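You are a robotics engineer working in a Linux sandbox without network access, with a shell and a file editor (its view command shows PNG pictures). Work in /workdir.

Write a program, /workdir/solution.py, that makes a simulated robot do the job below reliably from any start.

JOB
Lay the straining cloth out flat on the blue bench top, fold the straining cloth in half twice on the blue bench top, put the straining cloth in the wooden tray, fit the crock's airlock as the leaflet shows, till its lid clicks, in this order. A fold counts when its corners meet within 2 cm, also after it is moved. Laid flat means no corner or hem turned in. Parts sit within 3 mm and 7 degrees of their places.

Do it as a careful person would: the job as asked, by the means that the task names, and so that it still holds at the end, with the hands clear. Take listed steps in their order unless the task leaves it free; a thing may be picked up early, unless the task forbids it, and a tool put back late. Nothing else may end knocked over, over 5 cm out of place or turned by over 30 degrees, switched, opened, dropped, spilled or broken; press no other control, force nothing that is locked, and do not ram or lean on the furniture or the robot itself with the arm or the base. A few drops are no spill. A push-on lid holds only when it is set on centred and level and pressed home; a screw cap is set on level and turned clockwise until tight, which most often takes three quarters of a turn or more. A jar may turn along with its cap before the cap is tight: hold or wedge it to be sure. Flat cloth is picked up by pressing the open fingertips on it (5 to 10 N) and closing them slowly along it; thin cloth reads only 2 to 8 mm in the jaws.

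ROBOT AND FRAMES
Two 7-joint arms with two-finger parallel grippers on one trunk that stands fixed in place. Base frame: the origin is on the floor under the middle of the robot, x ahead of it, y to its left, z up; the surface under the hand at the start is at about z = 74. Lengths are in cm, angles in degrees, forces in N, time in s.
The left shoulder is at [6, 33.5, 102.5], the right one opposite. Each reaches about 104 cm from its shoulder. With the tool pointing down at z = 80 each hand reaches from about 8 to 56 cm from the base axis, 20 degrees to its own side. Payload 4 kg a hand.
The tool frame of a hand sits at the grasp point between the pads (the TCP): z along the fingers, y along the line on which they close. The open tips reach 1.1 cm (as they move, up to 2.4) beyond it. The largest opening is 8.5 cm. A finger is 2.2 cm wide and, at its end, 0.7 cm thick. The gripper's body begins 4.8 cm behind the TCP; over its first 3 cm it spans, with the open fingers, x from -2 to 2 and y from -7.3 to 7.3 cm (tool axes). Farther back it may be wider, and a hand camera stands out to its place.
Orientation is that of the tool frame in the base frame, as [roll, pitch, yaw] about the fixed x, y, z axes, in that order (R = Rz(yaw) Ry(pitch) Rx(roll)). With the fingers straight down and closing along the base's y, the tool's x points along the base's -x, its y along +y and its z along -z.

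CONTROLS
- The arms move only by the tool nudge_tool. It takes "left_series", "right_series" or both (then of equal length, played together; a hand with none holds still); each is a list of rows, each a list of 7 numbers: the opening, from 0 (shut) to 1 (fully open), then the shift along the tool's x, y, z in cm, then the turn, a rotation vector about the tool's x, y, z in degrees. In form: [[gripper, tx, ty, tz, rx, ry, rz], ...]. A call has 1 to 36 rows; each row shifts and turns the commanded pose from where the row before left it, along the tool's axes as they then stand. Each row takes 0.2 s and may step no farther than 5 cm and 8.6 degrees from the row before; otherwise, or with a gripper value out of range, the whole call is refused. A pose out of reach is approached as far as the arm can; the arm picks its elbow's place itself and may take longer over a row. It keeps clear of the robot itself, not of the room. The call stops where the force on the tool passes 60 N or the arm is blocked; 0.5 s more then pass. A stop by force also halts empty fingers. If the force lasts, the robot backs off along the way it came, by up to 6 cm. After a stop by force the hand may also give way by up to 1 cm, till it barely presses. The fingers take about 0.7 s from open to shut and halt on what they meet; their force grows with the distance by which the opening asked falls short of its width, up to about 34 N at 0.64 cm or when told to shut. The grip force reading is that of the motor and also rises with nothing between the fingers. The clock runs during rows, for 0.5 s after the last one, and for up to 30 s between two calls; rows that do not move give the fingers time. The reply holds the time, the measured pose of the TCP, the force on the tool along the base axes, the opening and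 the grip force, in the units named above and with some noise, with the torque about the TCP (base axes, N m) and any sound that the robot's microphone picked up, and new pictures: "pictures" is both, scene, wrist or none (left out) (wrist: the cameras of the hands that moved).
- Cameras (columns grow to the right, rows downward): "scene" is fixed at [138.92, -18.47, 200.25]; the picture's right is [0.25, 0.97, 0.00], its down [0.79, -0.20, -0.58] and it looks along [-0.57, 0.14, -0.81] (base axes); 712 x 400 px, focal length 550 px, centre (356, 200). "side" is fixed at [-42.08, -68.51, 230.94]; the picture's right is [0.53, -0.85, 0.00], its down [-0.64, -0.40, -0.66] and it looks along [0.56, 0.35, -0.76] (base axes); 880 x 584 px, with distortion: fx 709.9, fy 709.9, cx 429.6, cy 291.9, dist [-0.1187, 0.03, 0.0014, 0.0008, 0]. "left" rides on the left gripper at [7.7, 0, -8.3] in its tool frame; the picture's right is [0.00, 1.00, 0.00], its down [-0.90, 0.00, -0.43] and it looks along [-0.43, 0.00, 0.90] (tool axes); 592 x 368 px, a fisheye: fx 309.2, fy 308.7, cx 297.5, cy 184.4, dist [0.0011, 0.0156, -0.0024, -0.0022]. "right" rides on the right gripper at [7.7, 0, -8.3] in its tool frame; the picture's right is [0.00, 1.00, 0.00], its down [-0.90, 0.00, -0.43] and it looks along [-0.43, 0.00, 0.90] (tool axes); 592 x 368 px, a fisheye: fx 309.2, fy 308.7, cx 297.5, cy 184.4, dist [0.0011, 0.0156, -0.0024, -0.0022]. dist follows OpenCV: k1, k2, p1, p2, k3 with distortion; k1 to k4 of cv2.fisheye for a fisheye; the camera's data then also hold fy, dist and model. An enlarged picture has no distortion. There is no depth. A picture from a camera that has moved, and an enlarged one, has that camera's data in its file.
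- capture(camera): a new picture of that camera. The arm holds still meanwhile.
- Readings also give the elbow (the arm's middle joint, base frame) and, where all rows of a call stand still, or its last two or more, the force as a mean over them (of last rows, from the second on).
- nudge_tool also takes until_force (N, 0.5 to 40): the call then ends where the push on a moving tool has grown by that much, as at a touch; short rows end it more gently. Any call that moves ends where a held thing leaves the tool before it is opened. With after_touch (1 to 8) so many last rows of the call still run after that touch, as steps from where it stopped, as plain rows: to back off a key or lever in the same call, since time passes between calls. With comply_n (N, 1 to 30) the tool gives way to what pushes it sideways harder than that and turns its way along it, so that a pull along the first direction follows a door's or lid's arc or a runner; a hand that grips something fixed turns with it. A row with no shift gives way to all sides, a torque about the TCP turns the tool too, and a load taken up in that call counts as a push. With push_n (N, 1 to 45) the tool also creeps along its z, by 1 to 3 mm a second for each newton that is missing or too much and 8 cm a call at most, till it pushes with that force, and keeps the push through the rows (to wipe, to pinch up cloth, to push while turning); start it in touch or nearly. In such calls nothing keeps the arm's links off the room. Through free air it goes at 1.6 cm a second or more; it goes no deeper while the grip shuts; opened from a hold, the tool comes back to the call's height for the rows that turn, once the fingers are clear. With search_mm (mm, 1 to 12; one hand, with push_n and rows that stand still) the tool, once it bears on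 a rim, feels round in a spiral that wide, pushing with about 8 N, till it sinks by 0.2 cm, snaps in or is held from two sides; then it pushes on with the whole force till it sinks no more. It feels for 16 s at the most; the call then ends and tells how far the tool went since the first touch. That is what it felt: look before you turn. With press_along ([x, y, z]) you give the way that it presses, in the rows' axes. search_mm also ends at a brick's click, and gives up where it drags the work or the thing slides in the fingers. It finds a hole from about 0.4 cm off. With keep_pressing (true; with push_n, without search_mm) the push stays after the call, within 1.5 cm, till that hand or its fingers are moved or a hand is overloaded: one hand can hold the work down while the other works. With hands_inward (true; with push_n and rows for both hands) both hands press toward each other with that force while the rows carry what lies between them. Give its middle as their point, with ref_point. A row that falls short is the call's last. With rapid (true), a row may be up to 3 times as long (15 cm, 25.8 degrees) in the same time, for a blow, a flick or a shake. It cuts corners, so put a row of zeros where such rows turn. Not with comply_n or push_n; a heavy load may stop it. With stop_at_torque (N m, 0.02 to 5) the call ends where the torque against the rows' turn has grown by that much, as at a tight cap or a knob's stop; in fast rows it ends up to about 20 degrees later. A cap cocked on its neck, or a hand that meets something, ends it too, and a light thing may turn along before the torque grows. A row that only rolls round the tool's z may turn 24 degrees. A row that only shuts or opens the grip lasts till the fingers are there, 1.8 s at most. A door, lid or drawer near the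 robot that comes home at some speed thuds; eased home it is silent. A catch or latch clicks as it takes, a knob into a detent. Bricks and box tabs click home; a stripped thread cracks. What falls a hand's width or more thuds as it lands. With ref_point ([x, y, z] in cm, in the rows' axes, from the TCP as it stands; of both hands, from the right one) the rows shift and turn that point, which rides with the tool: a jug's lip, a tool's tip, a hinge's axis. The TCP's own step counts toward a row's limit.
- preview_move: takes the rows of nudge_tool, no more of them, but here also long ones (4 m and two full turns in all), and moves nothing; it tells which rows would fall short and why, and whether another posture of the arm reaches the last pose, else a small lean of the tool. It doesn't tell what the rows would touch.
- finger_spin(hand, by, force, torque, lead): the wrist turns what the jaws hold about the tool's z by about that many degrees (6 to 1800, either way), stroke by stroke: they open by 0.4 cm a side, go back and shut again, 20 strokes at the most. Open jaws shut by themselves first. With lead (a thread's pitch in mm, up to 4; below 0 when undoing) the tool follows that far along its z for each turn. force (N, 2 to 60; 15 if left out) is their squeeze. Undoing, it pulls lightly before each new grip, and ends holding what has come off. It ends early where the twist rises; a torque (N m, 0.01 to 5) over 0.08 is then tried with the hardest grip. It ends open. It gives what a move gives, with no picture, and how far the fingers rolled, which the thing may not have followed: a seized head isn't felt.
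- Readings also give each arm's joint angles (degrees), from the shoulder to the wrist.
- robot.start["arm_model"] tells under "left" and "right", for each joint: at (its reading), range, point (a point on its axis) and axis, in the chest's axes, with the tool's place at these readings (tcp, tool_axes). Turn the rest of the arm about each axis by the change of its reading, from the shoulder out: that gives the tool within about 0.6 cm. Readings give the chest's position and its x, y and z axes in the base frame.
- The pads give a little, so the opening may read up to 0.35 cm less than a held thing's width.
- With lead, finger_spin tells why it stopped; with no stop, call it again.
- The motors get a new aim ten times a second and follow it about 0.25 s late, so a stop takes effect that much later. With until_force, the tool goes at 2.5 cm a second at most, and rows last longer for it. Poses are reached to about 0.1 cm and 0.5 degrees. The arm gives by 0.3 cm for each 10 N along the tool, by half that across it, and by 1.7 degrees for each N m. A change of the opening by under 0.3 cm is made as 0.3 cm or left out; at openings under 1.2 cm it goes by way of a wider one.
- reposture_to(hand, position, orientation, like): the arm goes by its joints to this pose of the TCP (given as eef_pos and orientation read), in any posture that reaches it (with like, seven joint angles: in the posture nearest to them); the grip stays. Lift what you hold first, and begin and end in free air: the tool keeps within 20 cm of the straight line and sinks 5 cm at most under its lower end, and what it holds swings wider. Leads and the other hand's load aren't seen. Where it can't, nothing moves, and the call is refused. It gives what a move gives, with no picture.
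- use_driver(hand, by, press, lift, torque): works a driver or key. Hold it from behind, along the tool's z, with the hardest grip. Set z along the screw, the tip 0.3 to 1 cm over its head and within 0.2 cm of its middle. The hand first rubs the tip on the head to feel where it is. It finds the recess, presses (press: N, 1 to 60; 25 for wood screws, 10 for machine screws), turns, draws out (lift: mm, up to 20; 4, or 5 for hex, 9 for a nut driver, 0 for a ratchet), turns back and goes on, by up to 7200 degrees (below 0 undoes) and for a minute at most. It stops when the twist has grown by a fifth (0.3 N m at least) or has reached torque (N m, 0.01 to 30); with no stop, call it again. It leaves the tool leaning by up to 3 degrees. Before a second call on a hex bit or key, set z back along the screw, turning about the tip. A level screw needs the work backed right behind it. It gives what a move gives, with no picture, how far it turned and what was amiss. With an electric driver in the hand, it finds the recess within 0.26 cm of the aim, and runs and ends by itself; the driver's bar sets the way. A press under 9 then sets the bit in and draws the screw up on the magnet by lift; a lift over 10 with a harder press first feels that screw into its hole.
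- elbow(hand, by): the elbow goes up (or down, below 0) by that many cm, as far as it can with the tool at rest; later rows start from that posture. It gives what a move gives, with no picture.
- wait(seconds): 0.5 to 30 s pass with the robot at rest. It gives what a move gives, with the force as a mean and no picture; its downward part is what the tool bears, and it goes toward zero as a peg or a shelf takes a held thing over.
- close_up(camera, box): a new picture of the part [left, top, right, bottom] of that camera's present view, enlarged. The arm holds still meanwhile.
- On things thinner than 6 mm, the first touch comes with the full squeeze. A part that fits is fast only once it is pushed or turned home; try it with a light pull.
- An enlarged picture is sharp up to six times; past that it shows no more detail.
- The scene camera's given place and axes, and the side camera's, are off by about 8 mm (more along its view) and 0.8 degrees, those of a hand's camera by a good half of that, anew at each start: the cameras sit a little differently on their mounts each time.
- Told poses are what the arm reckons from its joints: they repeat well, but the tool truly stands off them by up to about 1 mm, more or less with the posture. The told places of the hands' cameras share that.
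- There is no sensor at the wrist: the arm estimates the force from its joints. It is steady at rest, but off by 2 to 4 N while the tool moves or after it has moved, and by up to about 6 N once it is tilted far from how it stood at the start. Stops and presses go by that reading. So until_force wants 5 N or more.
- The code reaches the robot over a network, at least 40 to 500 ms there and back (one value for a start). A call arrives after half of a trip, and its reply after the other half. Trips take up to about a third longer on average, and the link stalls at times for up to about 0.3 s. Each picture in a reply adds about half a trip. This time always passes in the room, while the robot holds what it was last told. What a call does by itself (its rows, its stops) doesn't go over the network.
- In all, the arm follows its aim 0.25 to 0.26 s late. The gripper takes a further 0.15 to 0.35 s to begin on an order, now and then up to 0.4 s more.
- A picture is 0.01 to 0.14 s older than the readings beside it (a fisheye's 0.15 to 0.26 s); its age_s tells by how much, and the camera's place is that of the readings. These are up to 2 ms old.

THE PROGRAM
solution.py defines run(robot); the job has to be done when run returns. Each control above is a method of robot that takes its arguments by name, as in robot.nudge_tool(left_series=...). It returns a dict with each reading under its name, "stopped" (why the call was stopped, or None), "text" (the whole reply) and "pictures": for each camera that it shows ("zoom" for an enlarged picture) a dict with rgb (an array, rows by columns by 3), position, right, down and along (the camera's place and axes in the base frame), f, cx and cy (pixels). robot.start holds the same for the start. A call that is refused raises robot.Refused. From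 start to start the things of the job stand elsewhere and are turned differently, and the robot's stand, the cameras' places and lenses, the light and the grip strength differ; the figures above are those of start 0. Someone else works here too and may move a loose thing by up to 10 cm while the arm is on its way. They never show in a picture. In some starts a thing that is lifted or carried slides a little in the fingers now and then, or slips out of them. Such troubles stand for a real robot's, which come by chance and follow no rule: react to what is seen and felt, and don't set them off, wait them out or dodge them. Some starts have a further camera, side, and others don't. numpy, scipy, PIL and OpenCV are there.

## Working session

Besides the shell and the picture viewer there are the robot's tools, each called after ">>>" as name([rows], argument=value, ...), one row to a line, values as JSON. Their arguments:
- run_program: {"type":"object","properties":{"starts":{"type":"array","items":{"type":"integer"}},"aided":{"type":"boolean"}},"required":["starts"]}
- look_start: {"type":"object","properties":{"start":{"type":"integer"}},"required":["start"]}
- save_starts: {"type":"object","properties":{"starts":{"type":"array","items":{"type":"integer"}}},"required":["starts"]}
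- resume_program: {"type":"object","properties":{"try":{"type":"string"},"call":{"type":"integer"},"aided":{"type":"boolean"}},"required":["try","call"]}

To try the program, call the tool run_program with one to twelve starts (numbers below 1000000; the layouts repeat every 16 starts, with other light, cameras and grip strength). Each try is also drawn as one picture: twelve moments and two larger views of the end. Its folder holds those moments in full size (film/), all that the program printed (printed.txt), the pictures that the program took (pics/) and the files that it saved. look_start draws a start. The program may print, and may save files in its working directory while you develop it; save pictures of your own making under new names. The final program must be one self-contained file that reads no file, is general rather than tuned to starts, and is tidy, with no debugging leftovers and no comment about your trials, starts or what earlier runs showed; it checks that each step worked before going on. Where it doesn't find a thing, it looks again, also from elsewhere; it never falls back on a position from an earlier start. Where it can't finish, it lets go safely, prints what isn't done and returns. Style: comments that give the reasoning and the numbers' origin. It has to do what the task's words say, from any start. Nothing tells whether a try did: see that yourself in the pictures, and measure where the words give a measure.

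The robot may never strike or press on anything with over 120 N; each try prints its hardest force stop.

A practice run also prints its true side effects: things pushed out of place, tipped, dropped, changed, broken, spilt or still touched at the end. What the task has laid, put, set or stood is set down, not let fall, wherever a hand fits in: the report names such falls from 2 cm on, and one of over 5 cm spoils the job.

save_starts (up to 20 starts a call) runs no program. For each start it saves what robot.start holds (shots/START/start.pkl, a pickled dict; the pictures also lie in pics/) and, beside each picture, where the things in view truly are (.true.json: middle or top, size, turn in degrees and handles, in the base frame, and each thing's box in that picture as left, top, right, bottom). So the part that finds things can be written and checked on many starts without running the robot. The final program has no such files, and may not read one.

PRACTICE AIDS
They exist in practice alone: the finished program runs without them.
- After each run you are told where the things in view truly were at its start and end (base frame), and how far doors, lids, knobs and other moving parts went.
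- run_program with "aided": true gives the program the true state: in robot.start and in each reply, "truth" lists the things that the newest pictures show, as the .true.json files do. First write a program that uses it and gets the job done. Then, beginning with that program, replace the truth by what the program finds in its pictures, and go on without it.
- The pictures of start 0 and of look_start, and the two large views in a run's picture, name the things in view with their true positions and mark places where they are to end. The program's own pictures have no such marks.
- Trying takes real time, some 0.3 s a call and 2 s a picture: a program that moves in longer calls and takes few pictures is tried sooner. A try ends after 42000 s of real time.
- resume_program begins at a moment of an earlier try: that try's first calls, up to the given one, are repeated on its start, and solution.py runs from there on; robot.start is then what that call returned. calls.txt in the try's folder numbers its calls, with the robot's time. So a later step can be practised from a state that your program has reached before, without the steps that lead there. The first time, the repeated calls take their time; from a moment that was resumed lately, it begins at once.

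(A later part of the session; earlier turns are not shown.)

```bash
cd /workdir; cat src/e_circle.py src/f_cloth_see.py src/g_site.py
```

```text
Circle = namedtuple('Circle', 'centre axis support')


def find_round(picture, guess, edges, reach, rise=0.0, tilt=0.0, axis=UP, squeezed=np.zeros(3)):
    """The top of a round thing within reach of guess, rise of its height and tilt degrees of the axis.

    edges are its circles, as radius and depth under the top; of a lower one, only the arc that faces the camera
    shows. Their size in the picture gives their distance, so the height need not be known. Of rubber that is
    squeezed out of round, only what lies within 0.8 cm of its middle in that direction is used.
    """
    light = cv2.GaussianBlur(np.log(picture.rgb.astype(np.float32) + 20), (0, 0), picture.data['f'] / 900)
    ray = np.asarray(guess) - picture.position
    sides = np.array([unit(np.cross(axis, LEFT)), unit(np.cross(axis, np.cross(axis, LEFT)))])
    spokes, radii, depths = (np.array(column) for column in zip(*[
        (spoke, radius, depth) for radius, depth in edges for spoke in (heading(a) @ sides for a in range(0, 360, 6))
        if (depth < 0.5 or -ray @ spoke > radius + 0.5) and abs(spoke @ squeezed) * radius < 0.8]))

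    def support(states, width):
        """A state is a shift in x and y, a rise along the line of sight and two slopes."""
        centres = guess + np.c_[states[:, :2], np.zeros(len(states))] + states[:, 2:3] * ray / ray[2]
        slopes = states[:, 3:] @ sides
        middles = centres[:, None] - depths[:, None] * (axis + slopes)[:, None]
        sloped = spokes - (slopes @ spokes.T)[..., None] * axis
        inner, outer = (cv2.remap(light, picture.project(middles + sloped * (radii[:, None] + offset)).astype('f'),
                                  None, cv2.INTER_LINEAR, borderMode=cv2.BORDER_REPLICATE)
                        for offset in (-width, width))
        step = np.linalg.norm(outer - inner, axis=2)
        return centres, (step / (step + 0.15)).mean(1)

    shifts, levels, slope = grid(reach, 0.07), int(rise / 0.3), math.radians(tilt)
    states = np.array([(*shift, 0.3 * level, 0, 0) for level in range(-levels, levels + 1) for shift in shifts])
    state = states[np.concatenate([support(some, 0.06)[1] for some in np.array_split(states, 20)]).argmax()]
    if tilt:
        states = state + np.pad(grid(slope, 0.015), ((0, 0), (3, 0)))
        state = states[support(states, 0.06)[1].argmax()]
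    limits = np.array([reach + 0.1, reach + 0.1, rise, slope, slope])
    steps = np.array(np.meshgrid(*[[0, -1, 1] if limit else [0] for limit in limits])).reshape(5, -1).T
    for size in 0.8 ** np.arange(14):
        states = np.clip(state + steps * size * (0.04, 0.04, 0.15, 0.02, 0.02), -limits, limits)
        centres, scores = support(states, 0.035)
        state = states[scores.argmax()]
    return Circle(centres[scores.argmax()], unit(axis + state[3:] @ sides), scores.max())


# ------------------------------------------------------------------------------------------ seeing the cloth

WIDTH, LENGTH = 34.4, 39.0              # along the hems and between them
STRIPE = 3.9                            # from a hem to the middle of its pair of stripes
WHOLE = [(LENGTH, WIDTH), (WIDTH, LENGTH)]

# Corners go near left, near right, far right, far left. size is (depth, width), as it should be. The tips are
# where the cloth comes nearest to the corners, the gaps how near, and spill how far it sticks out of the rectangle.
Outline = namedtuple('Outline', 'corners angle size tips gaps spill')


def sides_of(outline):
    """Lengths of the near, right, far and left side."""
    return distance(outline.corners, np.roll(outline.corners, -1, 0))


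def cloth_mask(plan, allowed):
    """The largest patch of cream with red stripes, out to the sharpest edge round it."""
    allowed = allowed & plan.seen
    stripes = plan.coloured((30, 70), 0.3) & allowed
    burnt = plan.rgb[..., :2].min(2) > 243              # in a bright picture the cream turns white
    pale = (plan.warm > 0.05) & (plan.strength < 0.42) & (abs(plan.red) < 0.16) & (plan.light > -0.7) | burnt
    patches = plan.morph(pale & allowed | stripes, cv2.MORPH_CLOSE, 0.3)
    patches = plan.morph(patches, cv2.MORPH_OPEN, 0.4)          # without the joints of the floor
    core = largest(plan.morph(ndi.binary_fill_holes(patches), cv2.MORPH_OPEN, 1.0))
    if (core & pale).sum() < 50 * plan.density ** 2:
        return None
    # Glare turns the blue top grey, so only what is nearly as warm as the cloth, or clearly blue, is sure.
    cream, zone = np.percentile(plan.warm[core & pale], 60), plan.morph(core, cv2.MORPH_DILATE, 1.6)
    markers = np.zeros(core.shape, np.int32)
    wood = plan.morph(plan.coloured((5, 28), 0.45), cv2.MORPH_OPEN, 0.5)
    markers[(plan.warm < cream - 0.28) | wood | ~allowed | ~zone] = 1
    sure = pale & (plan.warm > cream - 0.09) | burnt | stripes
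    markers[plan.morph(sure & patches & zone, cv2.MORPH_ERODE, 0.1)] = 2
    grown = cv2.watershed(np.ascontiguousarray(plan.rgb), markers) == 2
    return ndi.binary_fill_holes(largest(plan.morph(grown, cv2.MORPH_OPEN, 0.2)))


class Cloth:
    """The cloth as one picture shows it."""

    def __init__(self, plan, mask):
        self.plan, self.mask = plan, mask
        self.open = mask.sum() / plan.density ** 2 / (WIDTH * LENGTH)
        self.centre = plan.points[mask].mean(0)
        self.rim = plan.rim(mask)
        red = plan.coloured((30, 70), 0.3) & plan.morph(mask, cv2.MORPH_ERODE, 0.2)
        self.stripes = plan.points[::2, ::2][red[::2, ::2]]

    def outline(self, sizes):
        """The rectangle of one of the sizes that most of the rim and the stripes agree with.

        The far side counts for less: it is the one that was held last, and may be turned in.
        """
        line, best = np.arange(-60, 60, 0.1), None

        def tally(places, blur):
            return ndi.gaussian_filter1d(np.histogram(places, np.r_[line, 60])[0].astype(float), blur * 10)

        for angle in np.arange(-45, 45, 0.5):
            rim, stripes = (spun(points - self.centre, -angle) for points in (self.rim, self.stripes))
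            rims, reds = [tally(each, 0.4) for each in rim.T], [tally(each, 0.9) for each in stripes.T]
            for size in sizes:
                score, middle = 0, []
                for span, edges, red, trust in zip(size, rims, reds, (0.5, 1)):
                    def at(values, offset):
                        return np.interp(line + offset, line, values)

                    below = np.cumsum(edges)
                    outside = at(below, -span / 2 - 1) + below[-1] - at(below, span / 2 + 1)
                    votes = at(edges, -span / 2) + trust * at(edges, span / 2) - 0.08 * outside
                    if span == LENGTH:
                        votes += at(red, STRIPE - span / 2) + at(red, span / 2 - STRIPE)
                    score += votes.max()
                    middle.append(line[votes.argmax()] + 0.05)
                if best is None or score > best[0]:
                    best = (score, angle, np.array(size), np.array(middle))
        _, angle, size, middle = best
        rim = spun(self.rim - self.centre, -angle) - middle
        corners = np.array([self.corner(size / 2 - rim * signs, size) * -signs + size / 2 * signs
                            for signs in np.array([(-1, 1), (-1, -1), (1, -1), (1, 1)])])
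        corners = self.centre + spun(corners + middle, angle)
        tips = self.rim[distance(self.rim[:, None], corners).argmin(0)]
        if distance(tips, corners)[:2].max() > 2 and distance(*tips[:2]) > size[1] - 0.8:
            corners[:2] = tips[:2]                      # the near side is all there, only askew
        return Outline(corners, angle, size, tips, distance(tips, corners), (abs(rim) - size / 2).max())

    @staticmethod
    def corner(rim, size):
        """Where the two sides meet, with the rim given from the rectangle's corner inward. Cloth shears a little."""
        corner = np.zeros(2)
        for axis in (0, 1):
            along, off = rim[:, 1 - axis], rim[:, axis]
            near = (along > 2.5) & (along < min(14, size[1 - axis] - 2.5)) & (abs(off) < 2)
            if near.sum() > 70:
                line = np.polyfit(along[near], off[near], 1)
                if abs(line[0]) < 0.15 and np.std(off[near] - np.polyval(line, along[near])) < 0.2:
                    corner[axis] = line[1]
        return corner

    def hem_ends(self):
        """Both ends of the longest run of stripes that shows, left one first, with the way it runs there."""
        if len(self.stripes) < 20:
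            return None
        tree = linkage(self.stripes, 'single')
        runs = fcluster(tree, max(4.5, tree[-1, 2] - 0.01), 'distance')     # two hems at most; folds hide a few cm
        found = []
        for run in set(runs):
            points = self.stripes[runs == run]
            apart = distance(points[:, None], points[None])
            ends = [(points[apart[end] < 2.5].mean(0), unit(points[end] - points[apart[end] < 6].mean(0)))
                    for end in np.unravel_index(apart.argmax(), apart.shape)]
            found.append((apart.max(), sorted(ends, key=lambda end: -end[0][1])))
        length, ends = max(found, key=lambda each: each[0])
        return ends if length > 10 else None


# ------------------------------------------------------------------------------------------------ the bench

class Site:
    """The bench and what stands on it, as last seen."""

    def __init__(self, robot):
        self.arms = Arms(robot)
        self.eyes = Eyes(self.arms)
        self.bench = self.tray = self.heap = self.cloth_y = None
        self.things = {}

    def survey(self):
        """Find everything with both cameras, from further places if the first two don't show it all."""
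        eyes = self.eyes
        for count, (x, y, turn) in enumerate([(52, 21, 90), (56, 21, 0), (66, 36, 0), (50, 36, 0), (66, 16, 0)]):
            eyes.aim({hand: eyes.viewpoint(hand, (x, y * SIDE[hand], 122), -turn * SIDE[hand]) for hand in HANDS})
            for hand in HANDS:
                eyes.whole(hand)
            if count == 0:
                continue
            left, right = (eyes.calibrate(hand) for hand in HANDS)
            self.bench = bench = find_bench(left)
            if bench:
                self.tray = next(filter(None, (find_tray(picture, bench) for picture in right[::-1])), None)
                self.things = {}
                self.heap = self.cloth_in(right[-1], (bench.left + bench.right) / 2) or self.heap
            if bench and self.tray and self.heap:
                self.cloth_y = self.heap.centre[1]
                self.things = find_things(left, bench, [(*xy, 1.5, TOP + 4) for xy in self.heap.rim[::20]])
                if len(self.things) == len(LOOKS):
                    break
        if 'crock' not in self.things:
            raise Trouble('bench, tray, cloth and crock are not all to be seen')
        self.measure_edge()

    def measure_edge(self):
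        """The fingers will work 3 mm from the bench's edge, so it is measured from close by."""
        for y in self.cloth_y + np.array([-16, -28, -4]):
            edge = self.bench.edge
            self.eyes.aim({'right': self.eyes.viewpoint('right', (edge + 8, y, TOP + 25), lean=10)})
            picture = self.eyes.enlarged('right', (edge, y, TOP), 10)
            edge = edge_near(picture, edge, y + np.arange(-8, 8.1, 0.5), 2.5)
            if edge is not None:
                self.bench = self.bench._replace(edge=edge)
                return
        raise Trouble("the bench's edge is not to be seen")

    def posts(self):
        return posts_of(self.things) + tray_posts(self.tray)

    def cloth_in(self, picture, y, z=TOP + 0.1):
        """The cloth on the bench around y, if the picture shows it."""
        edge, right, left = self.bench
        plan = Plan(picture, (edge + 21, y), 27, z)
        posts = posts_of(self.things)
        if self.tray:
            posts += tray_posts(self.tray) + [(*self.tray.centre, TRAY_SIDE / 2, TRAY_TOP)]
        xs, ys = np.moveaxis(plan.points, -1, 0)
        leaflet = (xs > edge + LEAFLET - 1) & (ys > (left + right) / 2 + 6)
        overhang = (xs > edge - 4.5) & (plan.light > 0)     # the floor and the robot's stand are darker than the top
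        mask = cloth_mask(plan, ((xs > edge) | overhang) & (ys > right + 0.3) & ~leaflet & ~plan.hidden_by(posts))
        return None if mask is None else Cloth(plan, mask)

    def see_cloth(self):
        """The cloth from above, with the camera turned and set off so that its fingers are out of the way."""
        edge, right, left = self.bench
        places = [self.cloth_y, right + 63, right + 35]
        while places:
            y = places.pop(0)
            self.eyes.aim({'left': Arms.REST['left'],
                           'right': self.eyes.viewpoint('right', (edge + 19, y - 12, TOP + 52), 90)})
            picture = self.eyes.enlarged('right', (edge + 21, y, TOP), 27)
            cloth = self.cloth_in(picture, y)
            if cloth is None:
                continue
            if abs(cloth.rim[:, 1] - y).max() > 26 and abs(cloth.centre[1] - y) > 3 and places:
                places[0] = cloth.centre[1]             # it runs out of the picture
                continue
            # From this height the camera's tilt is worth 3 mm; the bench's edge in the same picture takes it out.
            covered = cloth.plan.points[cloth.mask & (cloth.plan.points[..., 0] < edge + 2), 1]
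            free = [line for line in y + np.arange(-26, 26, 0.5) if not (abs(covered - line) < 1.5).any()]
            seen = edge_near(picture, edge, free, 1.2) if len(free) > 8 else None
            if seen is not None:
                picture.position[0] += edge - seen
            self.cloth_y = cloth.centre[1]
            return self.cloth_in(picture, y, TOP + (0.1 if cloth.open > 0.45 else 0.6)) or cloth
        raise Trouble('the cloth is not to be seen on the bench')

    def see_things(self, skip, gap=OPEN):
        """Find the crock and the small things anew, from two sides."""
        edge, _, left = self.bench
        pictures = []
        for x, y in ((18, -44), (24, -22)):
            self.eyes.aim({'left': self.eyes.viewpoint('left', (edge + x, left + y, 122))._replace(gap=gap)})
            pictures.append(self.eyes.whole('left'))
        things = find_things(pictures, self.bench, skip=skip)
        if 'crock' not in things:
            raise Trouble('the crock is not to be seen')
        self.things = things

    def see_tray(self):
        """Find the tray anew, first where it should be. Returns the picture."""
        edge, right, _ = self.bench
        for x, y in (self.tray.centre, (edge + 42, right + 25), (edge + 28, right + 45)):
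            self.eyes.aim({'left': Arms.REST['left'], 'right': self.eyes.viewpoint('right', (x - 9, y, 122))})
            picture = self.eyes.whole('right')
            tray = find_tray(picture, self.bench)
            if tray:
                self.tray = tray
                return picture
        raise Trouble('the tray is not to be seen')

    def move_tray(self, centre, angle, avoid=None):
        """Slide the tray by its left wall, taking hold away from the points to avoid. Returns a picture of it."""
        arms = self.arms
        for _ in range(4):
            picture = self.see_tray()
            tray = self.tray
            if distance(tray.centre, centre) < 2.5 and abs(tray.angle - angle) < 8:
                return picture

            def wall(along, centre=tray.centre, angle=tray.angle):
                return centre + spun((along, (tray.size[1] - TRAY_WALL) / 2), angle)

            along = -6 if avoid is None else max((-6, -9, -3, 0),
                                                 key=lambda along: min(3.5, distance(avoid, wall(along)).min()))
            start, end = wall(along), wall(along, centre, angle)
            lean = min(range(0, 41, 2), key=lambda lean: sum(strain('right', above(xy, 1.6, downward(turn, lean)))
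                                                             for xy, turn in ((start, tray.angle), (end, angle))))
            R = downward(tray.angle, lean)
            arms.go({'right': [eased('right', above(start, 20, R, 3.4)), above(start, 5, R, 3.4)]})
            if not arms.play({'right': [above(start, 1.6, R, 3.4)]}, 0.5, until_force=10):
                arms.play({'right': [Way(gap=0), Way()]})
            if abs(arms.gap('right') - TRAY_WALL) < 0.5:
                ways = [above(wall(along, tray.centre + (centre - tray.centre) * k, turn), 1.75, downward(turn, lean))
                        for k, turn in zip(np.linspace(0, 1, 5), np.linspace(tray.angle, angle, 5))]
                if not arms.play({'right': ways + [above(end, 1.6, ways[-1].R)]}, 2.2):
                    self.tray = tray._replace(centre=np.array(centre), angle=angle)
            arms.play({'right': [Way(gap=3.0), Way(), arms.raised('right', TOP + 10)]}, 3)
        raise Trouble('the tray could not be moved')
```

```bash
cd /workdir; sed -n 1,260p src/h_cloth.py
```

```text
# -------------------------------------------------------------------------------------- handling the cloth

# A pinch from above crumples what it takes, so it serves only to open the heap. For the rest the cloth is slid
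# over the bench's edge and taken by its faces, the fingers pointing along that edge.
PINCH = 5.0                             # opening that gathers enough cloth to hold
OVERHANG = 2.0                          # most of a finger's width; more than that droops and gets creased
BEFORE_EDGE = FINGER_HALF + 0.3         # from the bench's edge to the middle of the fingers
BITE = 2.5                              # how far the fingertips reach in from the cloth's side
LOW_DIP, HIGH_DIP = 22, 58              # of the fingers: beside the bench, and with the hand's body over it
TOE = 7                                 # keeps the hand's body clear of the bench's edge
LAYER = 0.2                             # the cloth's thickness
ROLLED = -162                           # the held edge turned over, as far as the last joint allows

Pinch = namedtuple('Pinch', 'cost xy azimuth way inward')


def face_approach(hand, xy):
    """From above to beside the cloth. Tipping over far from the body leads the wrist round its limits."""
    x, y = xy
    s = SIDE[hand]
    return [dipped(hand, lambda dip: tip_at(tip, sideways(hand, dip, 0, toe), 6.5), dip) for tip, dip, toe in (
        ((58, y + 14 * s, 99), 48, 0), ((55, y + 4 * s, 96), 27, 0), ((max(46, x + 6), y + 4 * s, 93), LOW_DIP, 0),
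        ((x - 1.3, y + 3 * s, TOP + 8), LOW_DIP, -4), ((x - 1.3, y + 3 * s, TOP + 3), LOW_DIP, 2),
        ((x - 1, y + 3 * s, TOP - 0.4), LOW_DIP, TOE))]


def face_closing(hand, xy):
    """In over the corner and shut. The hand gives way meanwhile, so the lower fingertip rises straight up."""
    R, dip = sideways(hand, LOW_DIP, 0, TOE), math.radians(LOW_DIP)
    gaps = [6.5, 5.2, 4.0, 2.9, 1.8, 0.9, 0]

    def place(gap):
        inward = gap / 2 * math.sin(dip) + (TIP - tip_length(gap)) * math.cos(dip)
        return np.r_[xy + inward * unit(R[:2, 2]), TOP + 0.2 - 0.09 * gap]

    # The fingers follow an order about a row later than the arm.
    return ([tip_at(place(6.5), R, 6.5, 4)] + [tip_at(place(was), R, gap) for was, gap in zip(gaps, gaps[1:] + [0])]
            + [Way(rows=2)])


def face_hold(hand, xy, height, dip, roll, toe=0):
    tip = np.r_[xy, TOP + height]
    return dipped(hand, lambda dip: above(xy, height, within_reach(hand, tip, sideways(hand, dip, roll, toe), AHEAD)),
                  dip)


def face_release(hand, way):
    """Open with the lower finger staying where it is, and draw that finger out from under the cloth."""
    opened, out = way.p + way.R[:, 1] * np.sign(way.R[2, 1]), LEFT * SIDE[hand]
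    return [Way(opened + out * aside + UP * up, way.R, 2.0, rows)
            for aside, up, rows in ((0, 0, 3), (0, 0, 2), (2.5, 0.9, 4), (3.2, 4, 1))]


def smoothing(hand, way, layers):
    """A corner that was held keeps a curl. Shut fingers stroke it outward, just clear of the flat cloth."""
    outward = np.array([1, SIDE[hand]])
    corner = (way.p + TIP * way.R[:, 2])[:2] + outward * (OVERHANG - BEFORE_EDGE, BITE)
    return [touching(corner - outward * inside, layers * LAYER + height, way.R)._replace(rows=rows)
            for inside, height, rows in ((3, 3.5, 3), (3, 0.5, 2), (1.5, 0.25, 2), (0, 0.15, 3), (-0.5, 3, 1))]


def fold_ways(hand, start, end, layers=1):
    """An arch a little inside the half circle, so the cloth is never taut; the hand rolls over with the edge."""
    arch = [(-0.96, 0.22), (-0.7, 0.56), (-0.35, 0.82), (0, 0.93), (0.35, 0.82), (0.7, 0.52), (0.92, 0.25), (1, 0.1)]
    ways = [face_hold(hand, start + (end - start) * (1 + along) / 2, height * distance(start, end) / 2,
                      np.interp(k, [0.4, 0.9], [LOW_DIP, HIGH_DIP]), max(ROLLED, -198 * k), TOE * (1 - 2 * k))
            for k, (along, height) in zip(np.arange(1, 9) / 8, arch)]
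    return ways + [above(end, 0.3 + layers * LAYER, ways[-1].R)]


def draw_places(depth=LENGTH):
    """Drawing the cloth up over the bench's edge strokes it out. x from that edge and height of the grips, in two
    stages: hanging free and lowered in front of the bench, then drawn in until the tail lies 1 cm inside the edge.
    """
    return [(-3.2, 39), (-3.2, 14)], [(3, 4.5), (20, 4), (depth - 0.2, 4), (depth + 0.8, 2.5), (depth + 0.8, 0.4)]


def pinch_choices(hand, cloth, target, closing, posts, turn=0.0):
    """Ways to pinch as near to target as both fingers land on cloth, if possible along closing; best first.

    turn is how far the cloth will be turned afterward.
    """
    spots, choices = target + grid(7, 0.35), []
    for azimuth in range(-90, 91, 15):
        wide, along = heading(azimuth), heading(azimuth + 90)
        feet = np.array([s * (PINCH / 2 + 0.6) * along + k * wide for s in (1, 0, -1) for k in (-0.7, 0.7)])
        off = distance(spots, target) + 20 * (1 - cloth.plan.at(cloth.mask, spots[:, None] + feet).min(1))
        xy = spots[off.argmin()]
        for lean in (-15, 0, 15, 25, 35, 45):
            way = touching(xy, 0, downward(azimuth, lean), PINCH)
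            cost = (off.min() + 2.5 * abs(wide @ closing) + 0.02 * abs(lean - 10) + 0.004 * abs(azimuth + turn)
                    + 3 * strain(hand, way) + 2 * max(0, 1.5 - clearance(way, posts)))
            choices.append(Pinch(cost, xy, azimuth, way, along * np.sign(along @ (cloth.centre - xy))))
    return sorted(choices, key=lambda choice: choice.cost)[:30]


def pinch_pair(cloth, targets, posts):
    """Cost and pinches of the best way to take hold at two targets, each a place and a direction of closing."""
    turn = wrap(90 - angle_of(targets[0][0] - targets[1][0]))
    lefts, rights = (pinch_choices(hand, cloth, *target, posts, turn) for hand, target in zip(HANDS, targets))
    best = (np.inf, None)
    for left in lefts:
        for right in rights:
            if left.cost + right.cost < best[0]:
                room = hands_apart(left.way, right.way)
                cost = left.cost + right.cost + 2 * max(0, 4 - room)
                if room > 1.5 and cost < best[0]:
                    best = (cost, {'left': left, 'right': right})
    return best


class ClothWork:
    """Laying flat, folding and putting away, all done in one lane of the bench."""

    def __init__(self, site):
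        self.site, self.arms, self.edge = site, site.arms, site.bench.edge
        self.lane = None
        self.choose_lane(LENGTH, WIDTH)

    def choose_lane(self, depth, width):
        """y of the lane: as far left, for the left arm's reach, as leaves that hand room by the small things."""
        middle, posts = (self.site.bench.left + self.site.bench.right) / 2, posts_of(self.site.things)

        def room(lane):
            start = np.array([self.edge - BEFORE_EDGE, lane + width / 2 - BITE + 1])
            draw = [face_hold('left', start + (depth + 2.2 - x, 0), 0.4, HIGH_DIP, ROLLED, -TOE)
                    for x in (0, 3.5, 9, 15, 21, 27)]
            ways = (face_approach('left', start) + fold_ways('left', start, start + (depth - 1.2, 0)) + draw
                    + face_release('left', draw[0]) + face_release('left', draw[1]))
            return min(1.5, min(clearance(way, posts) for way in ways))

        # Farther right, the other hand would meet the tray at the far end of a cloth that lies lengthwise.
        self.lane = max(middle - np.arange(13, 21 if depth == LENGTH else 24), key=room)

    def both(self, ways, hands=HANDS):
        return {hand: ways(hand) for hand in hands}

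    def down(self, hands):
        return unit(np.mean([-self.arms.R[hand][2] for hand in hands], 0)).tolist()

    def holders(self):
        return [hand for hand in HANDS if self.arms.opening[hand] == 0 and self.arms.gap(hand) > 0.05]

    def check_hold(self):
        if len(self.holders()) < 2:
            raise Trouble('a hand does not hold the cloth')

    def width(self):
        return distance(self.arms.tip('left'), self.arms.tip('right'))

    # ---- sliding

    def slide(self, spots, pivot, target, turn):
        """Press the cloth with shut fingers at two spots, and move it so that pivot goes to target."""
        arms = self.arms

        def pose(hand, k, height, dip):
            xy = pivot + (target - pivot) * k + spun(spots[hand] - pivot, turn * k)
            R = turned(UP, turn * (k - 0.5)) @ sideways(hand, dip)
            return touching(xy, height, within_reach(hand, np.r_[xy, TOP + height], R))

        dip = max((80, 70, 60), key=lambda dip: min(6, hands_apart(*(pose(hand, 1, 0, dip) for hand in HANDS))))
        arms.go(self.both(lambda hand: [arms.raised(hand, 95)] + [pose(hand, 0, z, dip) for z in (20, 3)]))
        arms.play(self.both(lambda hand: [pose(hand, 0, 0.7, dip)]), 1.1)
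        steps = np.linspace(0, 1, int(abs(turn) / 5) + 2)[1:]
        # The force reading is off by up to 4 N, and with less than 3 N the fingers slip on the cloth.
        stopped = arms.play(self.both(lambda hand: [Way(rows=8)] + [pose(hand, k, 0.7, dip) for k in steps] + [Way()]),
                            1.5, push_n=8, press_along=self.down(HANDS))
        apart = unit(arms.p['left'] - arms.p['right'])
        arms.play(self.both(lambda hand: [arms.shifted(hand, 1.5 * UP),
                                          arms.shifted(hand, 6 * UP + 2 * SIDE[hand] * apart)]))
        self.site.cloth_y += target[1] - pivot[1]
        peek('slid')  #DEV
        if stopped:
            raise Trouble('sliding the cloth was stopped')

    def quarter_turn(self, outline):
        """Turn the folded cloth to the left. Each hand presses near the side that goes ahead, so nothing buckles."""
        middle, (depth, width) = outline.corners.mean(0), outline.size
        self.choose_lane(width, depth)
        spots = self.both(lambda hand: middle + SIDE[hand] * spun((5 - depth / 2, width / 2 - 5), outline.angle))
        self.slide(spots, middle, np.array([self.edge + 3 + width / 2, self.lane]), 90 - outline.angle)
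        return self.see(outline.size[::-1])

    def slide_to_edge(self, outline):
        """Make the near side overhang, each hand leading with the side that goes ahead."""
        near, angle = outline.corners[:2].mean(0), angle_of(outline.corners[0] - outline.corners[1]) - 90
        target = np.array([self.edge - OVERHANG, np.clip(near[1], self.lane - 2, self.lane)])
        spots = {}
        for hand, corner, gap in zip(HANDS, outline.corners, outline.gaps[::-1]):
            along = 6.5 if corner[0] > target[0] - 0.9 else max(6.5, outline.size[0] - gap - 6.5)
            spots[hand] = corner + spun((along, -4.5 * SIDE[hand]), angle)
        self.slide(spots, near, target, -angle)

    def see(self, size):
        """The outline of the cloth, which has to be a rectangle of this size."""
        cloth = self.site.see_cloth()
        outline = cloth.outline([size])
        note(cloth, outline)  #DEV
        if outline.spill > 3 or outline.gaps[2:].max() > 3:
            raise Trouble('the cloth has lost its shape')
        return outline

    def see_again(self, earlier, flat):
        """What overhangs droops out of sight, so a flat cloth's near corners are reckoned from its far ones."""
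        if not flat:
            cloth = self.site.see_cloth()
            note(cloth, cloth.outline([earlier.size]))  #DEV
            return cloth.outline([earlier.size])
        outline = self.see(earlier.size)
        outline.corners[:2, 0] = outline.corners[:1:-1, 0] - sides_of(earlier)[::-2] * heading(outline.angle)[0]
        return outline

    def at_edge(self, outline, flat=True):
        """Slide the cloth until it is seen to overhang as it should. Returns the outline there."""
        self.choose_lane(*outline.size)
        for _ in range(5):
            x, y = outline.corners[:2].T
            if abs(self.edge - OVERHANG - x).max() < (0.7 if flat else 1) and -4 < y.mean() - self.lane < 2:
                return outline
            self.slide_to_edge(outline)
            outline = self.see_again(outline, flat)
        raise Trouble("the cloth would not slide to the bench's edge")

    # ---- taking hold and letting go

    def take_corners(self, outline, flat=True):
        """Take the near corners by their faces. Returns the outline at that time and where the fingertips are."""
        arms = self.arms
        for _ in range(3):
            outline = self.at_edge(outline, flat)
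            tips = {hand: np.array([self.edge - BEFORE_EDGE, corner[1] - BITE * SIDE[hand]])
                    for hand, corner in zip(HANDS, outline.corners)}
            approach = self.both(lambda hand: face_approach(hand, tips[hand]))
            arms.go(self.both(lambda hand: [arms.raised(hand, 98), approach[hand][0]]), 4.8, 1.5)
            # The left arm reaches across. With its elbow low, fingers and forearm would line up and the wrist flip.
            arms.lift_elbow('right', 25)
            arms.lift_elbow('left', 8)
            arms.go(self.both(lambda hand: approach[hand][1:4]), 4.5, 1)
            arms.lift_elbow('left', 8)
            arms.go(self.both(lambda hand: approach[hand][4:]), 4.5, 0.35)
            stopped = arms.play(self.both(lambda hand: face_closing(hand, tips[hand])), 1.5)
            if not stopped:
                arms.squeeze(HANDS)
            peek('faced')  #DEV
            if not stopped and len(self.holders()) == 2:
                return outline, tips
            print('The fingers missed a corner.')
            arms.play(self.both(lambda hand: [Way(gap=6.5)] + approach[hand][::-1]), 3)
            outline = self.see_again(outline, flat)
        raise Trouble('the corners could not be taken')

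    def let_go_of_faces(self, layers=None):
        """If told how many layers lie there, smooth the corners too."""
        arms = self.arms
        held = self.both(lambda hand: Way(arms.p[hand], arms.R[hand]))
        peek('down')  #DEV
        arms.play(self.both(lambda hand: face_release(hand, held[hand])))
        peek('free')  #DEV
        if layers:
```

```bash
cd /workdir; sed -n 260,520p src/h_cloth.py
```

```text
        if layers:
            arms.play(self.both(lambda hand: smoothing(hand, held[hand], layers)))
        self.site.cloth_y = (arms.tip('left')[1] + arms.tip('right')[1]) / 2

        def clear(hand):
            tip = arms.tip(hand) + 10 * UP + 2 * SIDE[hand] * LEFT
            return [eased(hand, tip_at(tip, within_reach(hand, tip, held[hand].R)))]

        arms.play(self.both(clear))
        arms.rest()

    def pinch(self, pinches):
        """Press with 7 N and shut slowly, the inner finger staying put, so that only the rim is drawn in."""
        arms = self.arms

        def pose(hand, height, attempt=0):
            return touching(pinches[hand].xy + 0.7 * attempt * pinches[hand].inward, height, pinches[hand].way.R, PINCH)

        def high(hand):
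            xy = pinches[hand].xy
            return above(xy, 22, within_reach(hand, np.r_[xy, TOP + 22], pinches[hand].way.R), PINCH)

        def stroke(hand):
            inward, fingers = np.r_[pinches[hand].inward, 0], arms.R[hand][:, 2]
            return [Way(rows=4)] + [
                arms.shifted(hand, inward * (PINCH - gap) / 2 - fingers * (tip_length(gap) - tip_length(PINCH)), gap)
                for gap in np.linspace(PINCH, 0, 9)[1:]] + [Way(rows=2)]

        empty = list(pinches)
        arms.go(self.both(lambda hand: [arms.raised(hand, 98), high(hand), pose(hand, 10)], empty))
        for attempt in range(3):
            arms.play(self.both(lambda hand: [pose(hand, 2.5, attempt)], empty), 3)
            arms.play(self.both(lambda hand: [pose(hand, 0.45, attempt)], empty), 1.1)
            arms.play(self.both(stroke, empty), push_n=7 + attempt, press_along=self.down(empty))
            arms.play(self.both(lambda hand: [arms.shifted(hand, 0.25 * UP)], empty))
            arms.squeeze(empty)
            empty = [hand for hand in empty if arms.gap(hand) < 0.18]       # two layers read 0.24 or more
            if not empty:
                return
            arms.play(self.both(lambda hand: [Way(gap=3), arms.shifted(hand, 2 * UP, PINCH)], empty))
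        self.let_go(pinches)
        raise Trouble('the pinch took no cloth')

    def let_go(self, hands):
        """Open outward, so that the inner finger doesn't push the cloth, and rise."""
        arms = self.arms
        arms.play(self.both(lambda hand: [arms.shifted(hand, 1.7 * SIDE[hand] * LEFT + z * UP, 3.4, rows)
                                          for z, rows in ((0, 3), (0, 1), (2, 2), (6, 1))], hands))

    def carried(self, hand, x, height, width, azimuth=0.0):
        xy = np.array([self.edge + x, self.lane + SIDE[hand] * width / 2])
        R = sideways(hand, 80, -SIDE[hand] * azimuth)
        return above(xy, height, within_reach(hand, np.r_[xy, TOP + height], R))

    def lay_down(self):
        """Lift whatever is held clear, and lay it down along the lane. This also gives a heap a new shape."""
        arms, hands = self.arms, self.holders()
        idle = [hand for hand in HANDS if hand not in hands]
        if idle:
            arms.play(self.both(lambda hand: [Way(gap=3.4), arms.shifted(hand, 4 * SIDE[hand] * LEFT + 3 * UP)], idle))
            arms.rest(idle)
        if hands:
            width = min(self.width(), 24) if len(hands) == 2 else 8
            x = min(14, np.mean([arms.tip(hand)[0] for hand in hands]) - self.edge)
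            for stage in ([(x, 46)], [(14, 46), (22, 20), (32, 3)]):
                arms.play(self.both(lambda hand: [self.carried(hand, *place, width) for place in stage], hands), 3)
            self.let_go(hands)
            self.site.cloth_y = self.lane
            arms.rest()

    # ---- laying flat

    def pinch_pass(self, pinches):
        """Pinch with both hands, stretch the cloth between them and draw it over the edge."""
        arms = self.arms
        self.choose_lane(LENGTH, WIDTH)
        self.pinch(pinches)
        left, right = (pinches[hand].xy for hand in HANDS)
        width, x = np.clip(self.width(), 13, 24), (left[0] + right[0]) / 2 - self.edge
        turn = wrap(90 - angle_of(left - right))

        def pose(hand, x, height):
            untwisted = pinches[hand].azimuth + turn        # more than a quarter turn from there rolls the side in
            return self.carried(hand, x, height, width, np.clip(0, untwisted - 90, untwisted + 90))

        arms.go(self.both(lambda hand: [arms.shifted(hand, 5 * UP), pose(hand, x / 2 + 5, 24), pose(hand, 10, 39)]),
                4, 0.8)
        self.check_hold()
        apart = LEFT * (33 - width) / 2
        arms.play(self.both(lambda hand: [arms.shifted(hand, SIDE[hand] * apart)]), 0.5, until_force=6)
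        width = self.width() - 0.8
        arms.squeeze(HANDS)
        self.check_hold()
        peek('taut')  #DEV
        for stage, step in zip(draw_places(), (3.5, 2.5)):
            arms.go(self.both(lambda hand: [pose(hand, *place) for place in stage]), step, 1)
            self.check_hold()
        self.let_go(HANDS)
        self.site.cloth_y = self.lane

    def face_pass(self, outline):
        """Take the near corners by their faces and draw the cloth over the edge."""
        arms = self.arms
        tips = self.take_corners(outline, flat=False)[1]
        half, (hang, draw) = (tips['left'][1] - tips['right'][1]) / 2, draw_places(outline.size[0])

        def pose(hand, x, height, dip, roll):
            y = np.interp(height, [22, 39], [self.lane, max(self.lane, -20)])   # high up, the right wrist needs that
            return face_hold(hand, np.array([self.edge + x, y + half * SIDE[hand]]), height, dip, roll, -TOE)

        for ways, step in ((lambda hand: [pose(hand, 0, 8, LOW_DIP, -40), pose(hand, 2, 22, 26, -90)], 2.5),
                           (lambda hand: [pose(hand, *place, 30, -90) for place in hang], 3.5),
                           (lambda hand: [pose(hand, *place, HIGH_DIP, ROLLED) for place in draw], 2.5)):
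            arms.go(self.both(ways), step, 1)
            self.check_hold()
        self.let_go_of_faces(layers=1)

    def reshuffle(self, cloth):
        """Lift the cloth by the point that sticks out most, which is likely to be a corner."""
        target = cloth.rim[distance(cloth.rim, cloth.centre).argmax()]
        best = self.both(lambda hand: pinch_choices(hand, cloth, target, unit(target - cloth.centre),
                                                    self.site.posts())[0])
        hand = min(HANDS, key=lambda hand: best[hand].cost)
        self.arms.rest()
        self.pinch({hand: best[hand]})
        self.arms.play({hand: [self.arms.shifted(hand, 5 * UP)]})
        self.lay_down()

    def pinch_best_side(self, cloth, outline, tried):
        """A pass by the two neighbouring corners that lie best, so that a side that is turned in hangs free."""
        posts, options = self.site.posts(), []
        if outline is None:                             # too crumpled to show its shape, but stripes mark the hems
            ends = cloth.hem_ends()
            if ends:
                options.append((*pinch_pair(cloth, [(end, across(run)) for end, run in ends], posts), 'hem'))
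        else:
            # The far corners were held last, and a pinch leaves even a true corner 3 cm or more short.
            doubts = np.r_[outline.gaps[:2], 1 + np.maximum(0, outline.gaps[2:] - 3) / 2]
            for side, corners in {'near': [0, 1], 'right': [1, 2], 'left': [3, 0], 'far': [3, 2]}.items():
                cost, pinches = pinch_pair(cloth, [(outline.tips[k], unit(outline.corners[k] - cloth.centre))
                                                   for k in corners], posts)
                cost = doubts[corners].sum() + cost / 3 + 3 * tried.count(side) + 2 * (side == 'far')
                options.append((cost, pinches, side))
        print('SIDES', [(side, round(float(cost), 1)) for cost, _, side in options])  #DEV
        _, pinches, side = min(options, key=lambda option: option[0], default=(0, None, None))
        tried.append(side)
        if pinches:
            self.pinch_pass(pinches)
        else:
            self.reshuffle(cloth)

    def lay_flat(self):
        """Returns the outline once all four corners show and every side has its length."""
        best, tried = 0, []                             # the moves since the cloth last got more open
        for _ in range(16):
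            cloth = self.site.see_cloth()
            outline = cloth.outline(WHOLE) if cloth.open >= 0.45 else None
            note(cloth, outline)  #DEV
            # Clean corners read within 0.5 cm of the rectangle's, turned ones 1.3 or more. Between lie those
            # that keep a curl, and these have to do once further passes haven't taken it out.
            allowed = min(1.2, 0.8 + 0.2 * tried.count('faces'))
            if outline and outline.spill < 2 and max(*outline.gaps, *np.tile(outline.size[::-1], 2)
                                                     - sides_of(outline) - 0.4) <= allowed:
                return outline
            if cloth.open > best + 0.03:
                best, tried = cloth.open, []
            try:
                if len(tried) > 4:
                    best = 0
                    self.reshuffle(cloth)
                elif outline and outline.gaps[:2].max() <= 2 and cloth.open > 0.58 and tried[-3:] != ['faces'] * 3:
                    tried.append('faces')
                    self.face_pass(outline)
                else:
                    self.pinch_best_side(cloth, outline, tried)
            except Trouble as trouble:
                print('Laying the cloth flat:', trouble)
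                self.lay_down()
        raise Trouble('the cloth would not lie flat')

    # ---- folding and putting away

    def fold(self, outline, layers):
        """Fold the near side of so many layers onto the far one. Returns the new outline."""
        outline, tips = self.take_corners(outline)
        ends = {}
        for hand, near, far in zip(HANDS, outline.corners[:2], outline.corners[:1:-1]):
            along, aside = spun(tips[hand] - near, -outline.angle)
            ends[hand] = far + spun((-along, aside), outline.angle)
        for part, step in ((slice(4), 2.5), (slice(4, None), 2)):
            self.arms.go(self.both(lambda hand: fold_ways(hand, tips[hand], ends[hand], layers)[part]), step, 0.5)
            self.check_hold()
        self.let_go_of_faces(2 * layers)
        folded = self.see(outline.size * (0.5, 1))
        # Corners that miss each other by d make the whole wider by d, or deeper by half of it. The bend takes 1 cm.
        misses = sides_of(folded) * (1, 2, 1, 2) + (0, 1, 0, 1) - sides_of(outline)
        print('MISSES', misses)  #DEV
        if misses.max() > 2.2:
            raise Trouble('the corners of the fold do not meet')
        return folded

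    def fold_twice(self, outline):
        return self.fold(self.quarter_turn(self.fold(outline, 1)), 2)

    def put_in_tray(self, packet):
        """Fetch the tray behind the packet, lift that by its fold and lay it in, far side first."""
        site, arms = self.site, self.arms
        depth = packet.size[0]
        packet = self.at_edge(packet)
        site.move_tray((self.edge - OVERHANG + depth + 3 + TRAY_SIDE / 2, self.lane + 2), 0)
        tips = self.take_corners(packet)[1]
        tray, half = site.tray, (tips['left'][1] - tips['right'][1]) / 2
        length = depth - (OVERHANG - BEFORE_EDGE)       # from the grips to the far side

        def over_tray(hand, x, height, dip, roll):
            xy = tray.centre + spun((x, half * SIDE[hand]), tray.angle)
            return face_hold(hand, xy, TRAY_FLOOR - TOP + height, dip, roll)

        first = depth / 2 + 0.9                         # the far side is dragged back by the 0.9 cm
        lay = [(first - (length + 0.9) * k, (length + 1) * (1 - k) + math.sin(math.pi * k) + 0.7 * k,
                np.interp(k, [0.2, 0.9], [30, 62]), -70 * (1 - k)) for k in np.linspace(0, 1, 6)]
        arms.go(self.both(lambda hand: [face_hold(hand, tips[hand] + (1, 0), 6, LOW_DIP, -30, TOE),
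                                        face_hold(hand, tips[hand] + (6, 0), length + 6, 30, -70)]), 2, 1)
        self.check_hold()
        arms.go(self.both(lambda hand: [over_tray(hand, first, length + 6, 30, -70), Way(rows=3)]), 2, 1)
        self.check_hold()
        peek('over')  #DEV
        arms.go(self.both(lambda hand: [over_tray(hand, *place) for place in lay]), 1.5, 1)
        self.let_go_of_faces()
        self.check_in_tray(packet.size)

    def check_in_tray(self, size):
        self.site.see_tray()
        tray = self.site.tray
        picture = self.site.eyes.enlarged('right', np.r_[tray.centre, TRAY_FLOOR], 16)
        plan = Plan(picture, tray.centre, 16, TRAY_FLOOR + 0.6)
        mask = cloth_mask(plan, abs(spun(plan.points - tray.centre, -tray.angle)).max(2) < TRAY_SIDE / 2)
        cloth = None if mask is None else Cloth(plan, mask)
        outline = cloth and cloth.outline([size])
        note(cloth, outline)  #DEV
        if not outline or outline.spill > 2.5 or outline.gaps.max() > 2.5:
            raise Trouble('the cloth does not lie folded in the tray')
```

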